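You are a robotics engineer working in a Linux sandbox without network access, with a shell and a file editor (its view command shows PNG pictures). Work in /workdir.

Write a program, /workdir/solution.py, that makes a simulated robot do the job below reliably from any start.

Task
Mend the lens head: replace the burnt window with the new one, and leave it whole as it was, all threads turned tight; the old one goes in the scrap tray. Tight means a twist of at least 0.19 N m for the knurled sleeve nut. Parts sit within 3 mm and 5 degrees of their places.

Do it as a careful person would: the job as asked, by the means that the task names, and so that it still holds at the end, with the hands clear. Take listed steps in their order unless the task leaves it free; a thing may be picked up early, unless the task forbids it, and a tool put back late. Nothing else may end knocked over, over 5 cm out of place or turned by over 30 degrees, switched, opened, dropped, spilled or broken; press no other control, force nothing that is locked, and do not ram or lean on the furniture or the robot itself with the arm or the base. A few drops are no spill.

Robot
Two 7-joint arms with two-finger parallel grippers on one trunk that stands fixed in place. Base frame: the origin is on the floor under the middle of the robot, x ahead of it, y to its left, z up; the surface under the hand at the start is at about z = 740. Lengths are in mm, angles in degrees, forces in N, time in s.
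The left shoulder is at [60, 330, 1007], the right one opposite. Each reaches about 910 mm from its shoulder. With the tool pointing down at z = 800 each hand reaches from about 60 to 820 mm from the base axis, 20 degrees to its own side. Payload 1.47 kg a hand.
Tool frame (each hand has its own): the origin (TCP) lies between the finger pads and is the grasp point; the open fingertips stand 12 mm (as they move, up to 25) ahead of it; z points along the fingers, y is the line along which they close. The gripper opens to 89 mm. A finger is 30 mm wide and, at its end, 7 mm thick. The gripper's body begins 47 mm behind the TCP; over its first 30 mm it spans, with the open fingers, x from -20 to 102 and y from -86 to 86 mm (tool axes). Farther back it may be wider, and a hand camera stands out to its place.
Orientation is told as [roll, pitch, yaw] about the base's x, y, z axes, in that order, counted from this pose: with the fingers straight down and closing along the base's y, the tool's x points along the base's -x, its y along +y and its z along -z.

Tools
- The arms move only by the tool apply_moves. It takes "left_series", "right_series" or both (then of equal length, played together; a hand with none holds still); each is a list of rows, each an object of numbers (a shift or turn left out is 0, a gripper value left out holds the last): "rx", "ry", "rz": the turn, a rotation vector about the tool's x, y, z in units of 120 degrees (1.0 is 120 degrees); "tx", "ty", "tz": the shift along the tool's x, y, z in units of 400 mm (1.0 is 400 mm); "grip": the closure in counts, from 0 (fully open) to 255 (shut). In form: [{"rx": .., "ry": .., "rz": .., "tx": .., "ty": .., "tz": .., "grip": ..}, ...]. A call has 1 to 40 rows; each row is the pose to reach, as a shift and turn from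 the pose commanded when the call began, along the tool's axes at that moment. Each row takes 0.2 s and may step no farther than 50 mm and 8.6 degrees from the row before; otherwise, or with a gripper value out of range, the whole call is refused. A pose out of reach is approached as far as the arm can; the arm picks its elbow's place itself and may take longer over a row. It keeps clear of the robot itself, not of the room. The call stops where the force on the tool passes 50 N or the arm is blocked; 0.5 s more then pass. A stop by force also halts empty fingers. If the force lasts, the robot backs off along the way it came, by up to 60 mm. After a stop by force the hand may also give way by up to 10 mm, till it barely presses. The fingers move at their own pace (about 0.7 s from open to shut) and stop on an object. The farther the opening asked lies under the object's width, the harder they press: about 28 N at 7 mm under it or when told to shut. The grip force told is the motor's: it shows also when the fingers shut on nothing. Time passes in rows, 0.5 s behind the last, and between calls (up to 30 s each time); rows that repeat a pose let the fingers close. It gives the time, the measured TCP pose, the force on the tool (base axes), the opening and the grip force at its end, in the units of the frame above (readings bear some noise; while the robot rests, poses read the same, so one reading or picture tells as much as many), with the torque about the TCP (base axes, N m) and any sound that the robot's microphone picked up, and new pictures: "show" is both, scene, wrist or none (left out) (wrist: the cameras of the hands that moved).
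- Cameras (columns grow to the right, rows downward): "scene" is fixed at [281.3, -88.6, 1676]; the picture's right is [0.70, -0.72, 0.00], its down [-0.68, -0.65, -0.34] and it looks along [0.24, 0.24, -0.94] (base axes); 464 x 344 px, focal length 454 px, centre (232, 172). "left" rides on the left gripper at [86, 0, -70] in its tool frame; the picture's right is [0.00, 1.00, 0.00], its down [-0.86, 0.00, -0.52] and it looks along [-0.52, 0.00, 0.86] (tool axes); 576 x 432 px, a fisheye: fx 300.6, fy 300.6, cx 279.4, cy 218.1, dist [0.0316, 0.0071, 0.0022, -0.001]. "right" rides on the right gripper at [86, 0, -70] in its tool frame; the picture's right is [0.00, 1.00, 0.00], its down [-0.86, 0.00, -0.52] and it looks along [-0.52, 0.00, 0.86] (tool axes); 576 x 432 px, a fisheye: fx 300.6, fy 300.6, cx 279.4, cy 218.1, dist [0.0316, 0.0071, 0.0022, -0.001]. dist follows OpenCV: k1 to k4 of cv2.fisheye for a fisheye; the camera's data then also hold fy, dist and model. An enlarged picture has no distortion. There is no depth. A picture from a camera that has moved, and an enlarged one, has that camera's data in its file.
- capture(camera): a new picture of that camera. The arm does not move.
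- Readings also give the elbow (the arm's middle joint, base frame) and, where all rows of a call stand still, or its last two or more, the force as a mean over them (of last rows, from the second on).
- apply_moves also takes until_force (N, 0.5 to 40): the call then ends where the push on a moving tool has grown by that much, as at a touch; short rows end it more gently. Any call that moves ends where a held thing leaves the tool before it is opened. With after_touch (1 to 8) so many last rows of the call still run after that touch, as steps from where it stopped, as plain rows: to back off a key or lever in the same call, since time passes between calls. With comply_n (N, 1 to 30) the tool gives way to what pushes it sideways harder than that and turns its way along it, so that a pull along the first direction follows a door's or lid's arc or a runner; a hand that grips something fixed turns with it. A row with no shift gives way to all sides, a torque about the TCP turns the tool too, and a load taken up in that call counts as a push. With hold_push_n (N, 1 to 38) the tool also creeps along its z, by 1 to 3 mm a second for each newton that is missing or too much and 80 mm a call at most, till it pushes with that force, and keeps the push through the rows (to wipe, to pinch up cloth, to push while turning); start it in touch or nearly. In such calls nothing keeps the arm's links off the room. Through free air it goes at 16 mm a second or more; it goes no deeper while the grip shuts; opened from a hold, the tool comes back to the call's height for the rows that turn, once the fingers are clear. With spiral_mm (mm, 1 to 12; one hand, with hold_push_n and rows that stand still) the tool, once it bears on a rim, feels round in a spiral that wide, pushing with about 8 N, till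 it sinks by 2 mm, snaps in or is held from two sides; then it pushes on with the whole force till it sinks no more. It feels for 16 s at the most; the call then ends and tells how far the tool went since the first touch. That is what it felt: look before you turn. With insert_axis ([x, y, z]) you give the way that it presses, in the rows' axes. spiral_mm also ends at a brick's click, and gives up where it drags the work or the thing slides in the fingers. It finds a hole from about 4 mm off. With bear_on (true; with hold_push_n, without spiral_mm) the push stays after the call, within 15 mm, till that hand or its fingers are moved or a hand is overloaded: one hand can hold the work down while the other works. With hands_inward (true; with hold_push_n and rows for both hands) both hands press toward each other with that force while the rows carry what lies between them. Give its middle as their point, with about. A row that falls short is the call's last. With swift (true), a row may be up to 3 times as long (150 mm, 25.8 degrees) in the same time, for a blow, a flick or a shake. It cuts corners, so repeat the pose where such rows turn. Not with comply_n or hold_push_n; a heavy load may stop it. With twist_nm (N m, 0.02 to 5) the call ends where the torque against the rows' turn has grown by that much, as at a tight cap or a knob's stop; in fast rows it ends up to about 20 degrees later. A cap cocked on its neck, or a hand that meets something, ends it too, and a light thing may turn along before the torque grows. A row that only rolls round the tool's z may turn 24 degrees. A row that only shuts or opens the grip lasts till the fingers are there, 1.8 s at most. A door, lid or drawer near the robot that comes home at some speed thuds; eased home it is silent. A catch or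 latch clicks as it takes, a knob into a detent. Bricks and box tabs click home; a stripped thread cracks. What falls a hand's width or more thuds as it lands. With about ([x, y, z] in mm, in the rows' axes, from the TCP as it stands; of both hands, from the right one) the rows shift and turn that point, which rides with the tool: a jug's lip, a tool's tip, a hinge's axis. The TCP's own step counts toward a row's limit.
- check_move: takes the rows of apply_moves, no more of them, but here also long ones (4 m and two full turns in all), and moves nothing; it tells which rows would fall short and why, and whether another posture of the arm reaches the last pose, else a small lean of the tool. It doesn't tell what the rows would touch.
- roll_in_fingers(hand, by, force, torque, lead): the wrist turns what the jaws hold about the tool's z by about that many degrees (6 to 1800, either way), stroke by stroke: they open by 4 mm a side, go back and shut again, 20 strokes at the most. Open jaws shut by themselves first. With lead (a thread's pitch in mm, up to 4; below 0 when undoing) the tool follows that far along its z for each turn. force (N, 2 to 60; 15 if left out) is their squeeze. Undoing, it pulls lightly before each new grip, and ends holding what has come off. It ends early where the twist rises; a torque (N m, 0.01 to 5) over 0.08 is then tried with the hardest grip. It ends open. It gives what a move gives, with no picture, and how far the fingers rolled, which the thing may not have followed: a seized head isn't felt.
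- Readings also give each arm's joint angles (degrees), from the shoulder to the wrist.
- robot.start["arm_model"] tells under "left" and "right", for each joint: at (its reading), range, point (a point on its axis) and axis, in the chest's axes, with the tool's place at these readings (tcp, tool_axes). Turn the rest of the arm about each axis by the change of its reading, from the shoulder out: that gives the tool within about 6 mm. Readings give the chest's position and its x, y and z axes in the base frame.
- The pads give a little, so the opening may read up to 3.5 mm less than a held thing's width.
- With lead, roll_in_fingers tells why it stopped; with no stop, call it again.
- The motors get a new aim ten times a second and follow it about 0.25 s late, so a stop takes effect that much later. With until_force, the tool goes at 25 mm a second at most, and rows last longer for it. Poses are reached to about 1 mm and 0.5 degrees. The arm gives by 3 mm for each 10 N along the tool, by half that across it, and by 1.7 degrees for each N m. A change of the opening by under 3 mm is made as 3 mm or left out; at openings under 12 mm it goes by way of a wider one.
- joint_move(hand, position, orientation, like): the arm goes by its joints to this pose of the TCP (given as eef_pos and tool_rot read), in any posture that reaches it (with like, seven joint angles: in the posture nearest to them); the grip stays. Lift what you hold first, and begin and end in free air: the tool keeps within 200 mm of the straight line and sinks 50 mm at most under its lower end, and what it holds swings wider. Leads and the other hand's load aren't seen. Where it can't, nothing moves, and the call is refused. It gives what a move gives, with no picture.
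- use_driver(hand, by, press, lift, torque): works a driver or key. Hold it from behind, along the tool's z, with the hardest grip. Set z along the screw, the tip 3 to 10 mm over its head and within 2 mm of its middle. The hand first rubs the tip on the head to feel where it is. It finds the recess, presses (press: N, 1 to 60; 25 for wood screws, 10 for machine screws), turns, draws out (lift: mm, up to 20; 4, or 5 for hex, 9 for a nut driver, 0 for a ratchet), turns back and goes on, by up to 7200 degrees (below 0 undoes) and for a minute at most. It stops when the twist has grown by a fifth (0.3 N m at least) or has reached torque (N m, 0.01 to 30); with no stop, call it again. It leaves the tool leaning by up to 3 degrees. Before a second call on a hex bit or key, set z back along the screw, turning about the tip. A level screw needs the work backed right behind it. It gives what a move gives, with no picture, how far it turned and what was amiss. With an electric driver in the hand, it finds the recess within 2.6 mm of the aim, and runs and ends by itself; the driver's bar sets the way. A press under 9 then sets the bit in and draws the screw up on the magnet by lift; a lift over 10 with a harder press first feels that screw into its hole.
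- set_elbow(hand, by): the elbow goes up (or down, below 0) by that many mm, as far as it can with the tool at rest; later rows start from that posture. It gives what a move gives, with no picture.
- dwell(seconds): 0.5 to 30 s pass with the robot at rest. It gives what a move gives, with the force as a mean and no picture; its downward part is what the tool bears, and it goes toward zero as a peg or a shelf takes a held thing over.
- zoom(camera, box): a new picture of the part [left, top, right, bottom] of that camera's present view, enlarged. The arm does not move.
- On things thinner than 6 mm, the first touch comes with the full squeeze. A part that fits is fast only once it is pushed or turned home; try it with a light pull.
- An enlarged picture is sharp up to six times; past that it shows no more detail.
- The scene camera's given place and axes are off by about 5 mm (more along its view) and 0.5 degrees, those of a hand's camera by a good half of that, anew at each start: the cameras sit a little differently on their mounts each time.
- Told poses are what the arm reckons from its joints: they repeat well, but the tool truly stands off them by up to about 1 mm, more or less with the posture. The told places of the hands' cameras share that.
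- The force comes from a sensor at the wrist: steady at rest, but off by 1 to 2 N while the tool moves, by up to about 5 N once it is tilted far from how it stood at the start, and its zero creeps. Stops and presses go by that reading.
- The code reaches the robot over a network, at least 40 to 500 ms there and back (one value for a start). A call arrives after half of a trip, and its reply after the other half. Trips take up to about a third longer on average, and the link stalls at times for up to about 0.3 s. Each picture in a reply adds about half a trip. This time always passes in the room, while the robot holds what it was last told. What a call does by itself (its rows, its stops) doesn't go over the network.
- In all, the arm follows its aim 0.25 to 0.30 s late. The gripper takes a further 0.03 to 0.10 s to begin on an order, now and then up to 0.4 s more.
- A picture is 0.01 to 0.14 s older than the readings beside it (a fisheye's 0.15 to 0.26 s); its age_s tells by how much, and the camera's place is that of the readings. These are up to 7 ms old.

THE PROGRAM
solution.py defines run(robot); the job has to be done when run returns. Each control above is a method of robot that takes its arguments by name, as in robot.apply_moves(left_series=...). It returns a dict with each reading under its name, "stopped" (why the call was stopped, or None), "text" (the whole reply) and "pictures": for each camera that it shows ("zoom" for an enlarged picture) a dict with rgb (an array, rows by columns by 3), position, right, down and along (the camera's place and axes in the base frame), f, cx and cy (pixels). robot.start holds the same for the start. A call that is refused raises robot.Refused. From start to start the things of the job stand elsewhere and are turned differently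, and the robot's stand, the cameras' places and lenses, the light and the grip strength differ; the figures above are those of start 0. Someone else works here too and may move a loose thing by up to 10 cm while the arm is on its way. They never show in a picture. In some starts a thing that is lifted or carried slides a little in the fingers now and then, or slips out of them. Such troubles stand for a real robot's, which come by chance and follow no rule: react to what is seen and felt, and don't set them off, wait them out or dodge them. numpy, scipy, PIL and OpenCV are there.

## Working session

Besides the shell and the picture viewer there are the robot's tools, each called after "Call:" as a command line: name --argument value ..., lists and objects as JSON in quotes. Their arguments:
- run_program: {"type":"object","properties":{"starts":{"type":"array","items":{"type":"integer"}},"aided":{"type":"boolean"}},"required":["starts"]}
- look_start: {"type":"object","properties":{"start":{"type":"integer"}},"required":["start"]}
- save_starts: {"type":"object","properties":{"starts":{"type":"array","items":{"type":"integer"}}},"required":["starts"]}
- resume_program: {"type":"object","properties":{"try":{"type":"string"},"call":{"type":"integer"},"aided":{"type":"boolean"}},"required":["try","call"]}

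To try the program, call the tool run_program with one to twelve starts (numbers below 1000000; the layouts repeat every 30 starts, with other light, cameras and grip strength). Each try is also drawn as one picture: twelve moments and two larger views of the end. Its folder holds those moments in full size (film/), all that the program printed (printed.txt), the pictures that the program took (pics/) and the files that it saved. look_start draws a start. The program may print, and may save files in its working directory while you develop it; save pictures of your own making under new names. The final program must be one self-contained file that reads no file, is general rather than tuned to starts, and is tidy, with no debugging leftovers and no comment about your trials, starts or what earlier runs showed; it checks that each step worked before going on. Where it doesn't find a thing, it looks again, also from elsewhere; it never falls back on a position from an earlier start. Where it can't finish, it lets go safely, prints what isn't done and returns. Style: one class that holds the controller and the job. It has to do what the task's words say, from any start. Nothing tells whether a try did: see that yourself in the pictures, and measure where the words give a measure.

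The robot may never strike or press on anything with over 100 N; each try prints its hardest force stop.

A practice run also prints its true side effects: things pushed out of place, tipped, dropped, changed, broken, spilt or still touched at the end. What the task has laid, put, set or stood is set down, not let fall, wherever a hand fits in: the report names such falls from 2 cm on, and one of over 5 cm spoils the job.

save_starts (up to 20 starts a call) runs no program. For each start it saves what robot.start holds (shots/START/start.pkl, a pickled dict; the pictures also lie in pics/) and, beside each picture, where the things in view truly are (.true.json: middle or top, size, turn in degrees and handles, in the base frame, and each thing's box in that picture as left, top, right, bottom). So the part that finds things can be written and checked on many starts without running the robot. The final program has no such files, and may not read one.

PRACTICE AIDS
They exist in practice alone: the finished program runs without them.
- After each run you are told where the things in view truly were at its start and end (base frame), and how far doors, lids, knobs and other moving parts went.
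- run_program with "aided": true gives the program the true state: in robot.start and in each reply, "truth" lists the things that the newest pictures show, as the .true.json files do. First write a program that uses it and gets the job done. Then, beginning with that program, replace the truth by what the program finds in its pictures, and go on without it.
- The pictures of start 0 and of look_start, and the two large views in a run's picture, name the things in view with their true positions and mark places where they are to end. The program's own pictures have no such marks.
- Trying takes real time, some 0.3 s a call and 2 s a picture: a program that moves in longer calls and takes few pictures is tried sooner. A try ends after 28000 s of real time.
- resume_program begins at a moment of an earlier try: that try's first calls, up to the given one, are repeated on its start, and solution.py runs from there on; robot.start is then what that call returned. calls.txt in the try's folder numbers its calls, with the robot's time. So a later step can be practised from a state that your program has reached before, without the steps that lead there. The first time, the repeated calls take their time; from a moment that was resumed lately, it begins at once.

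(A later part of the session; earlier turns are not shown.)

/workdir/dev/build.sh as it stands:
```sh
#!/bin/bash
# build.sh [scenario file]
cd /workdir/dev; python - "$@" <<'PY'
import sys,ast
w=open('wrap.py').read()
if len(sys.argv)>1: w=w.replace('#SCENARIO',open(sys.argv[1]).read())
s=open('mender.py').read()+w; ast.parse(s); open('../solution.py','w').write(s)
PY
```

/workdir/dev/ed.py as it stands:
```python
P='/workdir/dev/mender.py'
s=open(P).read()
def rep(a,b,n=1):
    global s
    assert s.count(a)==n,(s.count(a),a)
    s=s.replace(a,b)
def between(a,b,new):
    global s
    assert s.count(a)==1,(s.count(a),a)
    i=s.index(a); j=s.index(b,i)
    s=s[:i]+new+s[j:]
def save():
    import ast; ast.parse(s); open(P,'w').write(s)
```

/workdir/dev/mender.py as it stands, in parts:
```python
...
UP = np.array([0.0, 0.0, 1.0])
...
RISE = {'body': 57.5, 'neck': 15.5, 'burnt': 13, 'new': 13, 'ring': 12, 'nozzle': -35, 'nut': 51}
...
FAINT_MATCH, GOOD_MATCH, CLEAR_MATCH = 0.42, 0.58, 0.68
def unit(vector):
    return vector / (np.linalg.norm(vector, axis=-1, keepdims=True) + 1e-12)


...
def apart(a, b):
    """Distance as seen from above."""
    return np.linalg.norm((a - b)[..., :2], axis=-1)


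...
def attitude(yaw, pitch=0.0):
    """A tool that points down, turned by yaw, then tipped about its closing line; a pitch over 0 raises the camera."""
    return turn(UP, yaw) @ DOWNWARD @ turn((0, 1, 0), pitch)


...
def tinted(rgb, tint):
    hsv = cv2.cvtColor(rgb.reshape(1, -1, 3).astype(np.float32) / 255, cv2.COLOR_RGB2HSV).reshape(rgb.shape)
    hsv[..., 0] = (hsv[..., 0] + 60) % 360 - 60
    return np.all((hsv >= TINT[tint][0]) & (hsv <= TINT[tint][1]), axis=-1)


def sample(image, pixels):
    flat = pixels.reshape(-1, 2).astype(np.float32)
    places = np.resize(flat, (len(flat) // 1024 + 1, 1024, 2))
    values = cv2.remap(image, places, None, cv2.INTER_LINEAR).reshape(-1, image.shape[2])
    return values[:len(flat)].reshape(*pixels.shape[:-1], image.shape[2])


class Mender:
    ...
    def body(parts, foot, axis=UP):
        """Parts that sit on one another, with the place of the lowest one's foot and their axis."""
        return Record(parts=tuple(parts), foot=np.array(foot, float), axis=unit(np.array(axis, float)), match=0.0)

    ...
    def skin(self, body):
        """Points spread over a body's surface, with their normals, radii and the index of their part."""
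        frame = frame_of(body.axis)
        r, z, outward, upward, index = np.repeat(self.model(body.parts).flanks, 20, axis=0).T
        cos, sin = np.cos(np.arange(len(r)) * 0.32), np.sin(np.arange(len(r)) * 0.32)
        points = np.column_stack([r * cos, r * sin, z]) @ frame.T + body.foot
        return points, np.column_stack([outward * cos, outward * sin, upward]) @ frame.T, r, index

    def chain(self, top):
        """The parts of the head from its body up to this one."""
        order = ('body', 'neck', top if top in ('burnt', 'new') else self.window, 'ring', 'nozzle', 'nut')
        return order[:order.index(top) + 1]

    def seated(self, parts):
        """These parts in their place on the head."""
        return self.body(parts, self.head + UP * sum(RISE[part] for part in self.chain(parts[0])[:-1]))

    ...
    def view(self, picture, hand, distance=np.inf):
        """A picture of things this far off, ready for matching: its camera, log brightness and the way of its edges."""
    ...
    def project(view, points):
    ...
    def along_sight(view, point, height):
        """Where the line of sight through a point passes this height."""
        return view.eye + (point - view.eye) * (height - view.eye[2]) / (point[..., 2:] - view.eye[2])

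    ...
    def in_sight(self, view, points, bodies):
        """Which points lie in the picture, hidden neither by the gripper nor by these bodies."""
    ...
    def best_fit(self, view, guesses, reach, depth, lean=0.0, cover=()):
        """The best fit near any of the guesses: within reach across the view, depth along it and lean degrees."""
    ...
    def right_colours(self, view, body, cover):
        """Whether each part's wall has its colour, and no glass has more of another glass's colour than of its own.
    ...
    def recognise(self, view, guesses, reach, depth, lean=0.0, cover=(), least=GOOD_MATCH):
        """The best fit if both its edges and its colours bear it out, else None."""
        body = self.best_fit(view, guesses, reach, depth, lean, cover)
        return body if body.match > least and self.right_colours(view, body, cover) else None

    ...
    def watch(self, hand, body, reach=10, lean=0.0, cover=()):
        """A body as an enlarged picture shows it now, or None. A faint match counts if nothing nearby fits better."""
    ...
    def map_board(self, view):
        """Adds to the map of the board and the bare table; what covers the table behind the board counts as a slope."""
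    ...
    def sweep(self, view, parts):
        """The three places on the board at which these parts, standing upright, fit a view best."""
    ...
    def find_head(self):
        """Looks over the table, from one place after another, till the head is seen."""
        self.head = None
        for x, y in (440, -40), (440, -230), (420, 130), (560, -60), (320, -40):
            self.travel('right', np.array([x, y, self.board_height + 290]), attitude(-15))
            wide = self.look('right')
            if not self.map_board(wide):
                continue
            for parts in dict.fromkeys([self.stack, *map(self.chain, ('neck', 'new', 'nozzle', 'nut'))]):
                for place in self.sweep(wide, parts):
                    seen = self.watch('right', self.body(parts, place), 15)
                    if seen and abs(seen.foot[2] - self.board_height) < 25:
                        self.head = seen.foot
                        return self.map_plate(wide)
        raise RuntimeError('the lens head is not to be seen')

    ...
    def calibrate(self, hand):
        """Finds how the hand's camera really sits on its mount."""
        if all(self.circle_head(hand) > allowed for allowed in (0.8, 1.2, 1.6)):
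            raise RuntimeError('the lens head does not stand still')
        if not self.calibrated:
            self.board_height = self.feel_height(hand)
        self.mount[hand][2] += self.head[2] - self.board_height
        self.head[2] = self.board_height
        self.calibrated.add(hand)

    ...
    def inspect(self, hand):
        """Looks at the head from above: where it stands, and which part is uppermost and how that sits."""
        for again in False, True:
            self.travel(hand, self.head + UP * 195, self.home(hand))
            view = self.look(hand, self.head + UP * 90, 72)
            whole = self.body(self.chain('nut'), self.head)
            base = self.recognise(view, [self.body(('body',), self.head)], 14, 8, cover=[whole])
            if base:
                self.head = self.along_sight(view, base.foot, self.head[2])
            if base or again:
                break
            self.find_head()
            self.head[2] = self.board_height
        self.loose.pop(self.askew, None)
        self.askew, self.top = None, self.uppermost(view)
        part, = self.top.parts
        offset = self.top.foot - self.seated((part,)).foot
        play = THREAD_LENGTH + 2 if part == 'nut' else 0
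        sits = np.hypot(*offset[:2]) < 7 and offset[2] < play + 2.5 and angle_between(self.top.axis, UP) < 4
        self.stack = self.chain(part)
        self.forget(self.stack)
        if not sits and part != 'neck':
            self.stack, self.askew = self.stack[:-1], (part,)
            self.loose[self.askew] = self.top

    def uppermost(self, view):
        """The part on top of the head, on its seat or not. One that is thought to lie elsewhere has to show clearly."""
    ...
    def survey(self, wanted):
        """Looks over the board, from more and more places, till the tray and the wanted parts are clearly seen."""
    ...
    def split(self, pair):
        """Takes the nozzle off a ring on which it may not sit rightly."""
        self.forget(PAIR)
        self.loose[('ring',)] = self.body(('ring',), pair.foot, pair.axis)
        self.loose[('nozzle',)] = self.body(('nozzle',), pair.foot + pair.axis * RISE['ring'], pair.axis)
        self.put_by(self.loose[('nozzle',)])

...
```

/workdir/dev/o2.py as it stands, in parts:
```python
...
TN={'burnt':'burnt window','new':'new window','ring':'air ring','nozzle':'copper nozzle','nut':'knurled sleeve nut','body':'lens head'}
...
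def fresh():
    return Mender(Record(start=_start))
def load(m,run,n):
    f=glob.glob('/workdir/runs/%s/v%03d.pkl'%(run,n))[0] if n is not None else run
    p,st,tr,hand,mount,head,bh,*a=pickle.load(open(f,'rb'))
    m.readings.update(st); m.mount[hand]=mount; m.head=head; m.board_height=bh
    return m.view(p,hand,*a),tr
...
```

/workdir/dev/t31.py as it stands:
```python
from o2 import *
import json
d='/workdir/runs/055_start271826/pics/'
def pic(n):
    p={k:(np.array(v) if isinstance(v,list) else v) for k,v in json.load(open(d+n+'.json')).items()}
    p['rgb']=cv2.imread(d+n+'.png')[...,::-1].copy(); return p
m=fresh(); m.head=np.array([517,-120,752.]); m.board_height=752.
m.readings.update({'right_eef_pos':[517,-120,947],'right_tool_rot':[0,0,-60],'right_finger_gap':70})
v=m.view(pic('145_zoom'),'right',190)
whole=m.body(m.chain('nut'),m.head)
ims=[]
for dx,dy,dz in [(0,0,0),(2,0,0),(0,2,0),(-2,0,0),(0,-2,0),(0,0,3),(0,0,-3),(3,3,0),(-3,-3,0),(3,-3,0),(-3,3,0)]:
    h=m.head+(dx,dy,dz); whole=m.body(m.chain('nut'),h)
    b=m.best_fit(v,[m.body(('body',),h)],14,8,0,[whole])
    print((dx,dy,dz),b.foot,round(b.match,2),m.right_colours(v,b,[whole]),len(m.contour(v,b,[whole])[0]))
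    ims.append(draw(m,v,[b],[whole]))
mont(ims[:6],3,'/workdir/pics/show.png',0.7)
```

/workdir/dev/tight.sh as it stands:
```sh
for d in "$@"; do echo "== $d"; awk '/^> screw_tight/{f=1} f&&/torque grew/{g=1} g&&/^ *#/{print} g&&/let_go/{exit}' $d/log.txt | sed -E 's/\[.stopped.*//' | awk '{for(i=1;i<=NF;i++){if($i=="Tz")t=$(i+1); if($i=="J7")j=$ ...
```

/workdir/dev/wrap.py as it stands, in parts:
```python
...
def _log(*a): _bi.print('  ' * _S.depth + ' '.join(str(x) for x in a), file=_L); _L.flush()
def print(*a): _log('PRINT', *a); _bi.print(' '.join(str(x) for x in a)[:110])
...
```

View /workdir/pics/show.png

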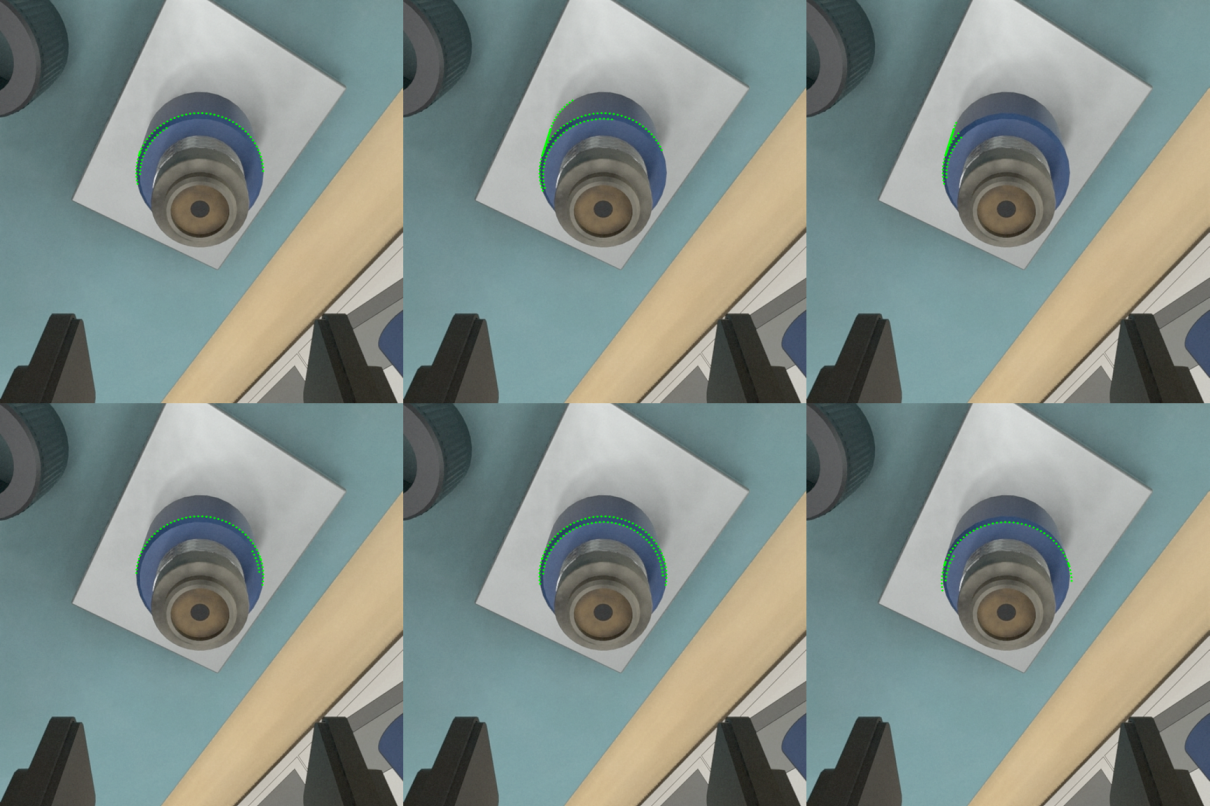

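```bash
cd /workdir/dev; cat > t32.py <<'EOF'
from o2 import *
import re,sys
from multiprocessing import Pool
jobs=[]
for f in sorted(glob.glob('/workdir/runs/049_*/log.txt')+glob.glob('/workdir/runs/04[4-6]_*/log.txt')[::3]):
    run=f.split('/')[-2]
    jobs+=[(run,int(n)) for n in re.findall(r'recognise view(\d+) <body \[',open(f).read())]
def work(j):
    m=fresh()
    try: v,tr=load(m,*j)
    except Exception: return None
    h0=m.head.copy(); rng=np.random.default_rng(j[1]); out=[]
    ref=m.best_fit(v,[m.body(('body',),h0)],14,8,0,[m.seated(m.chain('nut')[1:])]); h0=m.along_sight(v,ref.foot,h0[2])
    for r in 0,2,4,7,10:
        a=rng.uniform(0,6.3); m.head=h0+(r*np.cos(a),r*np.sin(a),0); row=[]
        for cover in m.body(m.chain('nut'),m.head), m.seated(m.chain('nut')[1:]):
            b=m.recognise(v,[m.body(('body',),m.head)],14,8,cover=[cover])
            row.append(apart(m.along_sight(v,b.foot,h0[2]),h0) if b else np.nan)
        out.append(row)
    return out,apart(h0,np.array(tr['lens head']['centre']))
if __name__=='__main__':
    res=[r for r in Pool(6).map(work,jobs) if r]; a=np.array([r[0] for r in res]); print(len(a),'truth err max',max(r[1] for r in res))
    for k,r in enumerate((0,2,4,7,10)):
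        print(r,'mm: missed old/new',np.isnan(a[:,k]).sum(0),'err>1.5',(a[:,k]>1.5).sum(0),'max',np.nanmax(a[:,k],0))
EOF
nproc; time OMP_NUM_THREADS=1 python t32.py
```

```text
2
131 truth err max 2.876887323717205
0 mm: missed old/new [21  0] err>1.5 [8 0] max [2.8 0.3]
2 mm: missed old/new [17  0] err>1.5 [6 0] max [3.  0.3]
4 mm: missed old/new [49  0] err>1.5 [2 0] max [3.2 0.3]
7 mm: missed old/new [43  0] err>1.5 [0 0] max [0.7 0.3]
10 mm: missed old/new [46 43] err>1.5 [2 0] max [4.  0.7]
real	1m1.557s
user	1m59.491s
sys	0m0.951s
```

```bash
cd /workdir; grep -c "> find_head" runs/049_*/log.txt | tr '\n' ' '; echo; grep -h "recognise view[0-9]* <body \[" runs/049_*/log.txt | sed 's/.* m \([0-9.-]*\) .*/\1/' | sort -n | head -20 | tr '\n' ' '; grep -n "self.head is None\|self.head is not None\|self.head = " dev/mender.py
```

```text
runs/049_start57/log.txt:1 runs/049_start58/log.txt:1 runs/049_start80/log.txt:1 runs/049_start81/log.txt:1 runs/049_start82/log.txt:1 runs/049_start83/log.txt:1 runs/049_start84/log.txt:1 runs/049_start85/log.txt:1 runs/049_start86/log.txt:1 runs/049_start87/log.txt:1 runs/049_start88/log.txt:1 runs/049_start89/log.txt:1 
0.86 0.86 0.86 0.87 0.87 0.87 0.87 0.88 0.88 0.89 0.89 0.89 0.89 0.90 0.90 0.90 0.90 0.90 0.90 0.90 145:        self.head = self.plate = self.tray = None
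692:        return bodies if self.head is None else [self.body(self.stack, self.head), *bodies]
700:        if self.head is not None:
730:        height = headroom + (self.board_height + 170 if self.head is None else self.obstacles()[:, 2].max())
792:        self.head = None
802:                        self.head = seen.foot
821:        self.head = np.r_[solution[:2], sightings[:, 2].mean()]
856:                self.head = self.along_sight(view, base.foot, self.head[2])
963:        if self.head is None or not self.calibrated:
1364:            self.head = np.r_[stack.foot[:2], np.clip(stack.foot[2], self.board_height - 3, self.board_height + 3)]
```

```bash
cd /workdir/dev; python - <<'EOF'
from ed import *
rep('''            whole = self.body(self.chain('nut'), self.head)
            base = self.recognise(view, [self.body(('body',), self.head)], 14, 8, cover=[whole])
''','''            upper = self.seated(self.chain('nut')[1:])
            base = self.recognise(view, [self.body(('body',), self.head)], 14, 8, cover=[upper])
''')
rep('''        self.head = None
        for x, y in (440''','''        for x, y in (440''')
rep('''            for parts in dict.fromkeys([self.stack, *map(self.chain, ('neck', 'new', 'nozzle', 'nut'))]):
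''','''            for parts in dict.fromkeys([self.stack, *map(self.chain, RISE)]):
''')
rep('''        """Looks over the table, from one place after another, till the head is seen."""''','''        """Looks over the table, from one place after another, till the head is seen, whatever sits on it."""''')
rep('''        if self.head is None or not self.calibrated:''','''        if not self.calibrated:''')
save()
EOF
cat > t33.py <<'EOF'
from o2 import *
import re,sys,json
from multiprocessing import Pool
jobs=[];wide=[]
for f in sorted(glob.glob('/workdir/runs/049_*/log.txt')+glob.glob('/workdir/runs/04[4-6]_*/log.txt')[::3]):
    run=f.split('/')[-2]; s=open(f).read()
    jobs+=[(run,int(n)) for n in re.findall(r'recognise view(\d+) <body \[',s)]
    wide+=[(run,int(n)) for n in re.findall(r'< map_tray \(view(\d+)\)',s)]
def work(j):
    m=fresh(); v,tr=load(m,*j); out=[]
    for top in RISE:
        b=m.recognise(v,[m.body(m.chain(top),m.head+(5,-4,0))],15,15,least=FAINT_MATCH)
        out.append((b.match,apart(b.foot,m.head),b.foot[2]-m.head[2]) if b else (np.nan,)*3)
    return out
if __name__=='__main__':
    m=fresh(); print([m.chain(t) for t in RISE])
    a=np.array(Pool(2).map(work,jobs[::2])); np.set_printoptions(precision=2)
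    print(len(a),'found per chain',(~np.isnan(a[...,0])).sum(0),'none',np.isnan(a[...,0]).all(1).sum())
    print('body only: min match',np.nanmin(a[:,0,0]),'max xy',np.nanmax(a[:,0,1]),'z',np.nanmin(a[:,0,2]),np.nanmax(a[:,0,2]))
    print('all: max xy',np.nanmax(a[...,1],0),'z',np.nanmin(a[...,2],0),np.nanmax(a[...,2],0))
    d='/workdir/runs/055_start271826/pics/'
    for n in sorted(glob.glob(d+'*_right.json'))[3:8]:
        p={k:(np.array(v) if isinstance(v,list) else v) for k,v in json.load(open(n)).items()}; p['rgb']=cv2.imread(n[:-4]+'png')[...,::-1].copy()
        m=fresh(); R=attitude(-15); m.readings.update({'right_eef_pos':p['position']-R@(86,0,-70),'right_tool_rot':[0,0,-15],'right_finger_gap':70})
        v=m.view(p,'right'); m.map_board(v)
        print(n[-14:],[int(min([apart(q,np.array([517,-120,752])) for q in m.sweep(v,m.chain(t))]+[999])) for t in RISE])
EOF
time OMP_NUM_THREADS=1 python t33.py
```

```text
[('body',), ('body', 'neck'), ('body', 'neck', 'burnt'), ('body', 'neck', 'new'), ('body', 'neck', 'burnt', 'ring'), ('body', 'neck', 'burnt', 'ring', 'nozzle'), ('body', 'neck', 'burnt', 'ring', 'nozzle', 'nut')]
66 found per chain [ 0  9  0 13  0 27 35] none 0
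body only: min match nan max xy nan z nan nan
all: max xy [ nan 1.72  nan 2.88  nan 1.6  1.82] z [  nan -0.97   nan -2.06   nan -2.4  -0.59] [ nan 0.29  nan 0.27  nan 3.03 6.78]
149_right.json [3, 7, 3, 3, 3, 14, 21]
177_right.json [2, 5, 3, 3, 3, 13, 18]
205_right.json [3, 10, 6, 6, 5, 6, 3]
232_right.json [3, 6, 3, 3, 3, 5, 3]
259_right.json [3, 7, 3, 3, 7, 22, 28]/workdir/dev/t33.py:19: RuntimeWarning: All-NaN slice encountered
  print('body only: min match',np.nanmin(a[:,0,0]),'max xy',np.nanmax(a[:,0,1]),'z',np.nanmin(a[:,0,2]),np.nanmax(a[:,0,2]))
/workdir/dev/t33.py:20: RuntimeWarning: All-NaN slice encountered
  print('all: max xy',np.nanmax(a[...,1],0),'z',np.nanmin(a[...,2],0),np.nanmax(a[...,2],0))

real	1m12.031s
user	2m1.165s
sys	0m2.663s
```

```bash
cd /workdir/dev; cat > t34.py <<'EOF'
from o2 import *
import re,sys,json
from multiprocessing import Pool
wide=[]
for f in sorted(glob.glob('/workdir/runs/04[3-9]_*/log.txt')):
    run=f.split('/')[-2]; s=open(f).read()
    if 'STAGE' in s: continue
    ns=re.findall(r'> survey.*\n(?:.*\n){1,6}?.*< map_tray \(view(\d+)\)',s)
    wide+=[(run,int(n)) for n in ns[1:]]+[(run,int(n)) for n in ns[:1] if hash(run)%4==0]
def work(j):
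    m=fresh()
    try: v,tr=load(m,*j)
    except Exception: return None
    m.map_board(v); h=np.array(tr['lens head']['centre'])
    on=[p for p in ('burnt','new','ring','nozzle','nut') if TN[p] in tr and apart(np.array(tr[TN[p]]['centre']),h)<12]
    return on[-1] if on else 'neck',[round(float(apart(q,h))) for q in m.sweep(v,('body',))],[round(float(apart(q,h))) for q in m.sweep(v,('body','neck'))]
if __name__=='__main__':
    for r in sorted(r for r in Pool(2).map(work,wide) if r): print(r)
EOF
time OMP_NUM_THREADS=1 python t34.py
```

```text
('burnt', [1, 113, 225], [4, 112, 108])
('burnt', [2, 116, 225], [2, 116, 128])
('neck', [1, 109, 221], [1, 109, 200])
('neck', [2, 113, 145], [2, 113, 132])
('neck', [2, 119, 225], [2, 116, 201])
('neck', [2, 127, 232], [2, 123, 124])
('neck', [2, 133, 88], [2, 129, 112])
('neck', [2, 135, 224], [2, 133, 112])
('neck', [2, 227, 115], [2, 108, 206])
('neck', [3, 111, 225], [3, 108, 201])
('neck', [3, 120, 226], [1, 114, 125])
('neck', [3, 121, 225], [3, 117, 132])
('neck', [4, 128, 226], [4, 124, 125])
('new', [1, 117, 224], [3, 117, 203])
('new', [1, 121, 221], [3, 117, 200])
('new', [2, 105, 227], [1, 105, 206])
('new', [2, 108, 224], [2, 105, 206])
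('new', [4, 108, 221], [2, 108, 200])
('new', [4, 108, 224], [2, 105, 203])
('new', [4, 120, 225], [3, 114, 204])
('nozzle', [0, 101, 225], [101, 6, 201])
('nozzle', [1, 117, 221], [113, 9, 200])
('nozzle', [2, 127, 226], [123, 3, 210])
('nozzle', [2, 148, 227], [3, 206, 144])
('nozzle', [3, 117, 224], [117, 2, 191])
('nozzle', [3, 121, 225], [123, 2, 207])
('nozzle', [3, 223, 141], [137, 2, 199])
('nozzle', [4, 117, 225], [117, 3, 204])
('nozzle', [113, 2, 225], [113, 5, 213])
('nozzle', [113, 3, 228], [113, 2, 109])
('nut', [1, 35, 226], [17, 93, 19])
('nut', [1, 36, 222], [17, 111, 19])
('nut', [2, 221, 35], [20, 99, 22])
('nut', [3, 33, 223], [18, 187, 21])
('nut', [3, 34, 224], [21, 114, 21])
('nut', [3, 222, 33], [15, 209, 21])
('nut', [4, 34, 223], [19, 216, 23])
('nut', [17, 222, 22], [20, 109, 19])
('nut', [17, 224, 191], [20, 115, 22])
('nut', [17, 224, 198], [17, 138, 22])
('nut', [17, 227, 191], [20, 188, 23])
('ring', [3, 132, 219], [9, 130, 198])
real	0m14.139s
user	0m23.990s
sys	0m0.243s
```

```bash
cd /workdir/dev; cat > t35.py <<'EOF'
from o2 import *
import re,sys,json
from multiprocessing import Pool
jobs=[]
for f in sorted(glob.glob('/workdir/runs/04[3-9]_*/log.txt')):
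    run=f.split('/')[-2]; s=open(f).read()
    ns=re.findall(r'recognise view(\d+) <nut \[ *[\d.]+ +[-\d.]+ +75[\d.]+ *\] tilt 0',s)
    if ns: jobs.append((run,int(ns[0])))
def work(j):
    m=fresh()
    try: v,tr=load(m,*j)
    except Exception: return None
    p=np.array(tr[TN['nut']]['centre'],float); p[2]=752; out=[]
    for dz in 0,-8:
        q=p+UP*dz
        cover=[m.body(m.chain('nut')[1:],q+UP*57.5)]
        b=m.best_fit(v,[m.body(('body',),q)],15,15,0,cover)
        pts,n,r,i=m.skin(b); seen=(unit(v.eye-pts)*n).sum(1)>0.35; seen[seen]=m.in_sight(v,pts[seen],[b,*cover])
        share=tinted(sample(v.colour,m.project(v,pts))[seen],'blue').mean() if seen.any() else -1
        out.append((round(b.match,2),m.right_colours(v,b,cover),int(seen.sum()),round(float(share),2)))
    return j,out
if __name__=='__main__':
    R=[r for r in Pool(2).map(work,jobs) if r]; print(len(R))
    for r in R:
        if any(o[1] and o[0]>0.42 for o in r[1]): print(r)
    print(sorted(max(o[3] for o in r[1]) for r in R)[-12:])
EOF
time OMP_NUM_THREADS=1 python t35.py
```

```text
60
(('043_start197', 14), [(0.42, True, 3, 0.0), (0.48, True, 0, -1.0)])
(('045_start241', 15), [(0.44, True, 8, 0.0), (0.43, True, 6, 0.0)])
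[0.0, 0.0, 0.0, 0.0, 0.0, 0.0, 0.0, 0.0, 0.0, 0.02, 0.04, 0.12]
real	0m6.656s
user	0m11.585s
sys	0m0.619s
```

```bash
cd /workdir; for f in runs/04[3-9]_*/log.txt runs/050_*/log.txt; do grep -m1 "recognise view[0-9]* <body+neck" $f | sed 's/.* m \([0-9.-]*\) .*/\1/'; done | sort -n | awk '{a[NR]=$1} END{print NR,a[1],a[2],a[3],a[int(NR/2)]}'
cd dev; python - <<'EOF'
from ed import *
rep('''            for parts in dict.fromkeys([self.stack, *map(self.chain, RISE)]):
                for place in self.sweep(wide, parts):
                    seen = self.watch('right', self.body(parts, place), 15)
                    if seen and abs(seen.foot[2] - self.board_height) < 25:
''','''            for parts in dict.fromkeys([self.stack, whole, ('body',)]):
                for place in self.sweep(wide, parts):
                    cover = [self.body(whole[1:], place + UP * RISE['body'])] if parts == ('body',) else []
                    seen = self.watch('right', self.body(parts, place), 15, cover=cover)
                    if seen and seen.match > GOOD_MATCH and abs(seen.foot[2] - self.board_height) < 25:
''')
rep('''        for x, y in (440, -40), (440''','''        whole = self.chain('nut')
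        for x, y in (440, -40), (440''')
save()
EOF
diff mender.py mender_v13.py
cat > scen10.py <<'EOF'
import os, re
def hooks(m):
    """Before each inspection the head's place is falsified, and every other time its stack too."""
    n = int(re.search(r'start(\d+)', os.getcwd())[1]); rng = np.random.default_rng(n)
    inspect = m.inspect
    def wrong(hand):
        a = rng.uniform(0, 6.3); r = rng.choice([5, 9, 25, 45])
        m.head = m.head + (r * np.cos(a), r * np.sin(a), 0)
        true = m.stack
        if rng.random() < 0.7: m.stack = m.chain(str(rng.choice(['neck', 'ring', 'nut', 'nozzle'])))
        _log('STAGE', r, true, m.stack)
        return inspect(hand)
    m.inspect = wrong
EOF
cd ..; cp dev/mender.py dev/mender_v14.py; bash dev/build.sh scen10.py
```

```text
78 0.84 0.85 0.86 0.90
791,792c791,792
<         """Looks over the table, from one place after another, till the head is seen, whatever sits on it."""
<         whole = self.chain('nut')
---
>         """Looks over the table, from one place after another, till the head is seen."""
>         self.head = None
798c798
<             for parts in dict.fromkeys([self.stack, whole, ('body',)]):
---
>             for parts in dict.fromkeys([self.stack, *map(self.chain, ('neck', 'new', 'nozzle', 'nut'))]):
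800,802c800,801
<                     cover = [self.body(whole[1:], place + UP * RISE['body'])] if parts == ('body',) else []
<                     seen = self.watch('right', self.body(parts, place), 15, cover=cover)
<                     if seen and seen.match > GOOD_MATCH and abs(seen.foot[2] - self.board_height) < 25:
---
>                     seen = self.watch('right', self.body(parts, place), 15)
>                     if seen and abs(seen.foot[2] - self.board_height) < 25:
854,855c853,854
<             upper = self.seated(self.chain('nut')[1:])
<             base = self.recognise(view, [self.body(('body',), self.head)], 14, 8, cover=[upper])
---
>             whole = self.body(self.chain('nut'), self.head)
>             base = self.recognise(view, [self.body(('body',), self.head)], 14, 8, cover=[whole])
964c963
<         if not self.calibrated:
---
>         if self.head is None or not self.calibrated:
```

Call:
run_program --starts '[271826,110,111,112,113,114,115,117]' --aided true

```text
start 271826: the program ran to its end; ended at 415 s after 242 calls; force stops 0; side effects: none; picture: runs/056_start271826/film.png
truly, at the start (base frame, mm): new window middle [545.0, -426.0, 761.0], turned -164.0 degrees; copper nozzle middle [517.0, -120.0, 868.0], turned -90.0 degrees; knurled sleeve nut middle [517.0, -120.0, 840.0], turned -90.0 degrees; scrap tray top [527.0, 125.0, 756.0], turned -90.0 degrees; scrap tray middle [527.0, 125.0, 766.0], turned -90.0 degrees; lens head middle [517.0, -120.0, 791.0], turned -90.0 degrees; teal kit board middle [482.0, -120.0, 746.0], turned -90.0 degrees; lens head leaflet middle [759.0, -182.0, 873.0], turned -92.0 degrees
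truly, at the end (base frame, mm): air ring middle [518.0, -120.0, 847.0], turned -90.0 degrees; copper nozzle middle [518.0, -120.0, 868.0], turned -90.0 degrees; knurled sleeve nut middle [517.0, -120.0, 840.0], turned -36.0 degrees; burnt window middle [528.0, 123.0, 765.0], turned -91.0 degrees; scrap tray top [527.0, 125.0, 756.0], turned -90.0 degrees; lens head middle [517.0, -120.0, 791.0], turned -90.0 degrees; teal kit board middle [482.0, -120.0, 746.0], turned -90.0 degrees; scrap tray middle [527.0, 125.0, 766.0], turned -90.0 degrees
The lens head is mended.

start 110: the program ran to its end; ended at 385 s after 281 calls; force stops 0; side effects: none; picture: runs/056_start110/film.png
truly, at the start (base frame, mm): new window middle [440.0, -355.0, 761.0], turned -38.0 degrees; copper nozzle middle [417.0, -70.0, 868.0], turned -90.0 degrees; knurled sleeve nut middle [417.0, -70.0, 840.0], turned -90.0 degrees; scrap tray top [427.0, 175.0, 756.0], turned -90.0 degrees; scrap tray middle [427.0, 175.0, 766.0], turned -90.0 degrees; lens head middle [417.0, -70.0, 791.0], turned -90.0 degrees; teal kit board middle [382.0, -70.0, 746.0], turned -90.0 degrees; lens head leaflet middle [669.0, -129.0, 873.0], turned -94.0 degrees
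truly, at the end (base frame, mm): copper nozzle middle [418.0, -70.0, 868.0], turned -109.0 degrees; knurled sleeve nut middle [417.0, -70.0, 840.0], turned -85.0 degrees; burnt window middle [427.0, 173.0, 765.0], turned -90.0 degrees; scrap tray top [427.0, 175.0, 756.0], turned -90.0 degrees; scrap tray middle [427.0, 175.0, 766.0], turned -90.0 degrees; blue t-shirt middle [594.0, -571.0, 786.0], its own corners (two of the hem, then the upper outer ends) [[636.0, -473.0, 742.0], [618.0, -505.0, 741.0], [554.0, -474.0, 771.0], [568.0, -475.0, 744.0]], the middle of its top edge [572.0, -629.0, 819.0], 12% lying open; lens head middle [417.0, -70.0, 791.0], turned -90.0 degrees; teal kit board middle [382.0, -70.0, 746.0], turned -90.0 degrees
The lens head is mended.

start 111: the program ran to its end; ended at 512 s after 331 calls; force stops 0; side effects: none; picture: runs/056_start111/film.png
truly, at the start (base frame, mm): new window middle [575.0, -183.0, 761.0], turned -26.0 degrees; copper nozzle middle [517.0, -20.0, 868.0], turned -90.0 degrees; knurled sleeve nut middle [517.0, -20.0, 840.0], turned -90.0 degrees; scrap tray top [527.0, 225.0, 756.0], turned -90.0 degrees; scrap tray middle [527.0, 225.0, 766.0], turned -90.0 degrees; lens head middle [517.0, -20.0, 791.0], turned -90.0 degrees; teal kit board middle [482.0, -20.0, 746.0], turned -90.0 degrees
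truly, at the end (base frame, mm): copper nozzle middle [516.0, -19.0, 868.0], turned -90.0 degrees; knurled sleeve nut middle [517.0, -20.0, 840.0], turned 47.0 degrees; burnt window middle [528.0, 223.0, 765.0], turned -92.0 degrees; scrap tray top [527.0, 225.0, 756.0], turned -90.0 degrees; scrap tray middle [527.0, 225.0, 766.0], turned -90.0 degrees
Taking stock again: the right hand was stopped: stopped in row 3 (right hand): the held thing left the tool; t
Taking stock again: the right hand was stopped: stopped in row 6 (right hand): the held thing left the tool; t
The lens head is mended.

start 112: the program ran to its end; ended at 392 s after 259 calls; force stops 0; side effects: none; picture: runs/056_start112/film.png
truly, at the start (base frame, mm): new window middle [432.0, -322.0, 761.0], turned 65.0 degrees; copper nozzle middle [417.0, -20.0, 868.0], turned -90.0 degrees; knurled sleeve nut middle [417.0, -20.0, 840.0], turned -90.0 degrees; scrap tray top [427.0, 225.0, 756.0], turned -90.0 degrees; scrap tray middle [427.0, 225.0, 766.0], turned -90.0 degrees; lens head middle [417.0, -20.0, 791.0], turned -90.0 degrees; teal kit board middle [382.0, -20.0, 746.0], turned -90.0 degrees
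truly, at the end (base frame, mm): copper nozzle middle [417.0, -19.0, 868.0], turned -109.0 degrees; knurled sleeve nut middle [417.0, -20.0, 840.0], turned -67.0 degrees; burnt window middle [427.0, 223.0, 765.0], turned -85.0 degrees; scrap tray top [427.0, 225.0, 756.0], turned -90.0 degrees; scrap tray middle [427.0, 225.0, 766.0], turned -90.0 degrees; blue t-shirt middle [593.0, -521.0, 786.0], its own corners (two of the hem, then the upper outer ends) [[636.0, -423.0, 742.0], [618.0, -455.0, 741.0], [554.0, -424.0, 771.0], [568.0, -425.0, 744.0]], the middle of its top edge [572.0, -579.0, 819.0], 12% lying open
The lens head is mended.

start 113: the program ran to its end; ended at 418 s after 262 calls; force stops 0; side effects: none; picture: runs/056_start113/film.png
truly, at the start (base frame, mm): new window middle [362.0, -178.0, 761.0], turned -137.0 degrees; copper nozzle middle [417.0, -20.0, 868.0], turned -90.0 degrees; knurled sleeve nut middle [417.0, -20.0, 840.0], turned -90.0 degrees; scrap tray top [427.0, 225.0, 756.0], turned -90.0 degrees; lens head middle [417.0, -20.0, 791.0], turned -90.0 degrees; scrap tray middle [427.0, 225.0, 766.0], turned -90.0 degrees; teal kit board middle [382.0, -20.0, 746.0], turned -90.0 degrees; lens head leaflet middle [720.0, 17.0, 873.0], turned -81.0 degrees
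truly, at the end (base frame, mm): copper nozzle middle [417.0, -20.0, 868.0], turned -90.0 degrees; knurled sleeve nut middle [417.0, -20.0, 840.0], turned -69.0 degrees; burnt window middle [428.0, 224.0, 765.0], turned -90.0 degrees; scrap tray top [427.0, 225.0, 756.0], turned -90.0 degrees; scrap tray middle [427.0, 225.0, 766.0], turned -90.0 degrees; blue t-shirt middle [593.0, -521.0, 786.0], its own corners (two of the hem, then the upper outer ends) [[636.0, -423.0, 742.0], [618.0, -455.0, 741.0], [554.0, -424.0, 771.0], [568.0, -425.0, 744.0]], the middle of its top edge [572.0, -579.0, 819.0], 12% lying open
The lens head is mended.

start 114: the program ran to its end; ended at 351 s after 257 calls; force stops 0; side effects: none; picture: runs/056_start114/film.png
truly, at the start (base frame, mm): new window middle [336.0, -146.0, 761.0], turned -147.0 degrees; copper nozzle middle [417.0, -20.0, 868.0], turned -90.0 degrees; knurled sleeve nut middle [417.0, -20.0, 840.0], turned -90.0 degrees; scrap tray top [427.0, 225.0, 756.0], turned -90.0 degrees; scrap tray middle [427.0, 225.0, 766.0], turned -90.0 degrees; lens head middle [417.0, -20.0, 791.0], turned -90.0 degrees; teal kit board middle [382.0, -20.0, 746.0], turned -90.0 degrees; lens head leaflet middle [689.0, 20.0, 873.0], turned -101.0 degrees
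truly, at the end (base frame, mm): air ring middle [418.0, -19.0, 847.0], turned -110.0 degrees; copper nozzle middle [418.0, -19.0, 868.0], turned -110.0 degrees; knurled sleeve nut middle [417.0, -20.0, 840.0], turned -69.0 degrees; burnt window middle [428.0, 223.0, 765.0], turned -89.0 degrees; scrap tray top [427.0, 225.0, 756.0], turned -90.0 degrees; scrap tray middle [427.0, 225.0, 766.0], turned -90.0 degrees; blue t-shirt middle [593.0, -521.0, 786.0], its own corners (two of the hem, then the upper outer ends) [[636.0, -423.0, 742.0], [618.0, -455.0, 741.0], [554.0, -424.0, 771.0], [568.0, -425.0, 744.0]], the middle of its top edge [572.0, -579.0, 819.0], 12% lying open
The lens head is mended.

start 115: the program ran to its end; ended at 415 s after 257 calls; force stops 0; side effects: none; picture: runs/056_start115/film.png
truly, at the start (base frame, mm): new window middle [405.0, -131.0, 761.0], turned 65.0 degrees; copper nozzle middle [467.0, -20.0, 868.0], turned -90.0 degrees; knurled sleeve nut middle [467.0, -20.0, 840.0], turned -90.0 degrees; scrap tray top [477.0, 225.0, 756.0], turned -90.0 degrees; scrap tray middle [477.0, 225.0, 766.0], turned -90.0 degrees; lens head middle [467.0, -20.0, 791.0], turned -90.0 degrees; teal kit board middle [432.0, -20.0, 746.0], turned -90.0 degrees
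truly, at the end (base frame, mm): air ring middle [468.0, -20.0, 847.0], turned -101.0 degrees; copper nozzle middle [468.0, -20.0, 868.0], turned -101.0 degrees; knurled sleeve nut middle [467.0, -20.0, 840.0], turned -63.0 degrees; burnt window middle [477.0, 223.0, 765.0], turned -90.0 degrees; scrap tray top [477.0, 225.0, 756.0], turned -90.0 degrees; scrap tray middle [477.0, 225.0, 766.0], turned -90.0 degrees; blue t-shirt middle [643.0, -521.0, 786.0], its own corners (two of the hem, then the upper outer ends) [[686.0, -423.0, 742.0], [668.0, -455.0, 741.0], [604.0, -424.0, 771.0], [618.0, -425.0, 744.0]], the middle of its top edge [622.0, -579.0, 819.0], 12% lying open
The lens head is mended.

start 117: the program ran to its end; ended at 454 s after 259 calls; force stops 0; side effects: none; picture: runs/056_start117/film.png
truly, at the start (base frame, mm): new window middle [499.0, -195.0, 761.0], turned -72.0 degrees; copper nozzle middle [417.0, -20.0, 868.0], turned -90.0 degrees; knurled sleeve nut middle [417.0, -20.0, 840.0], turned -90.0 degrees; scrap tray top [427.0, 225.0, 756.0], turned -90.0 degrees; scrap tray middle [427.0, 225.0, 766.0], turned -90.0 degrees; lens head middle [417.0, -20.0, 791.0], turned -90.0 degrees; lens head leaflet middle [656.0, 20.0, 873.0], turned -94.0 degrees; teal kit board middle [382.0, -20.0, 746.0], turned -90.0 degrees
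truly, at the end (base frame, mm): air ring middle [417.0, -21.0, 847.0], turned -101.0 degrees; copper nozzle middle [417.0, -21.0, 868.0], turned -101.0 degrees; knurled sleeve nut middle [417.0, -20.0, 840.0], turned -72.0 degrees; burnt window middle [428.0, 223.0, 765.0], turned -90.0 degrees; scrap tray top [427.0, 225.0, 756.0], turned -90.0 degrees; scrap tray middle [427.0, 225.0, 766.0], turned -90.0 degrees; blue t-shirt middle [593.0, -521.0, 786.0], its own corners (two of the hem, then the upper outer ends) [[636.0, -423.0, 742.0], [617.0, -455.0, 741.0], [553.0, -424.0, 771.0], [567.0, -425.0, 744.0]], the middle of its top edge [572.0, -580.0, 819.0], 12% lying open
The lens head is mended.
```

```bash
cd /workdir; for r in runs/056_*; do echo $r $(grep -c STAGE $r/log.txt) inspections, $(($(grep -c "> find_head" $r/log.txt)-1)) re-finds, max cpu $(grep -h "< inspect\|< find_head" $r/log.txt | wc -l); done; grep -h "recognise view[0-9]* <body \[.*colour True least 0.58" runs/056_*/log.txt | awk '{for(i=1;i<=NF;i++) if($i=="m") m=$(i+1); if (m>0.58) print}' | sed 's/.*err \[//; s/\].*//' | awk '{d=sqrt($1*$1+$2*$2); print d, $3}' | sort -n | tail -4; sh dev/tight.sh runs/056_* | grep -v "==" | awk '{print $NF}' | tr '\n' ' '
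cd dev; cat > t36.py <<'EOF'
exec(open('t31.py').read().split('whole=')[0])
miss=0
for dx in range(-5,6,2):
  for dy in range(-8,3,2):
    m.head=np.array([517+dx,-120+dy,752.])
    b=m.recognise(v,[m.body(('body',),m.head)],14,8,cover=[m.seated(m.chain('nut')[1:])]); miss+=b is None
print('missed',miss,'of 36')
m.head=np.array([517,-120,752.]); b=m.recognise(v,[m.body(('body',),m.head)],14,8,cover=[m.seated(m.chain('nut')[1:])])
m.head=m.along_sight(v,b.foot,752); m.stack=m.chain('neck'); t=m.uppermost(v); print(t.parts,t.foot,t.match,t.foot-m.seated(t.parts).foot)
EOF
python t36.py
```

```text
runs/056_start110 5 inspections, 5 re-finds, max cpu 0
runs/056_start111 7 inspections, 3 re-finds, max cpu 0
runs/056_start112 5 inspections, 3 re-finds, max cpu 0
runs/056_start113 5 inspections, 3 re-finds, max cpu 0
runs/056_start114 5 inspections, 3 re-finds, max cpu 0
runs/056_start115 5 inspections, 1 re-finds, max cpu 0
runs/056_start117 5 inspections, 3 re-finds, max cpu 0
runs/056_start271826 5 inspections, 3 re-finds, max cpu 0
2.01246 -0.8
2.02237 -1.3
2.03961 -0.7
2.20227 -0.6
0.32@107.1 0.3@85.3 0.27@89.9 0.33@95.0 0.31@85.6 0.29@87.1 0.33@96.3 0.3@89.6 missed 0 of 36
('burnt',) [ 517.8 -123.2  826.7] 0.838691136128035 [-0.   0.4  1.7]
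```

```bash
cd /workdir; cp dev/mender.py solution.py; awk 'length>120' solution.py | wc -l; python -c "
import random; r=random.Random(5); L=list(range(30)); r.shuffle(L); L+=r.sample(range(30),18)
S=[30*r.randrange(400,33000)+l for l in L]
for i in range(0,48,12): print(S[i:i+12])"
```

```text
0
[320314, 957176, 207523, 542072, 873250, 678339, 627119, 213324, 190572, 937007, 964138, 690906]
[205545, 962178, 960741, 890583, 388715, 305701, 33187, 367064, 419850, 175156, 931940, 155247]
[271342, 76045, 338231, 308243, 815528, 604879, 588185, 15324, 597895, 678422, 707674, 344179]
[76918, 316694, 361347, 816651, 312870, 484613, 696606, 322427, 193649, 485053, 476546, 704720]
```

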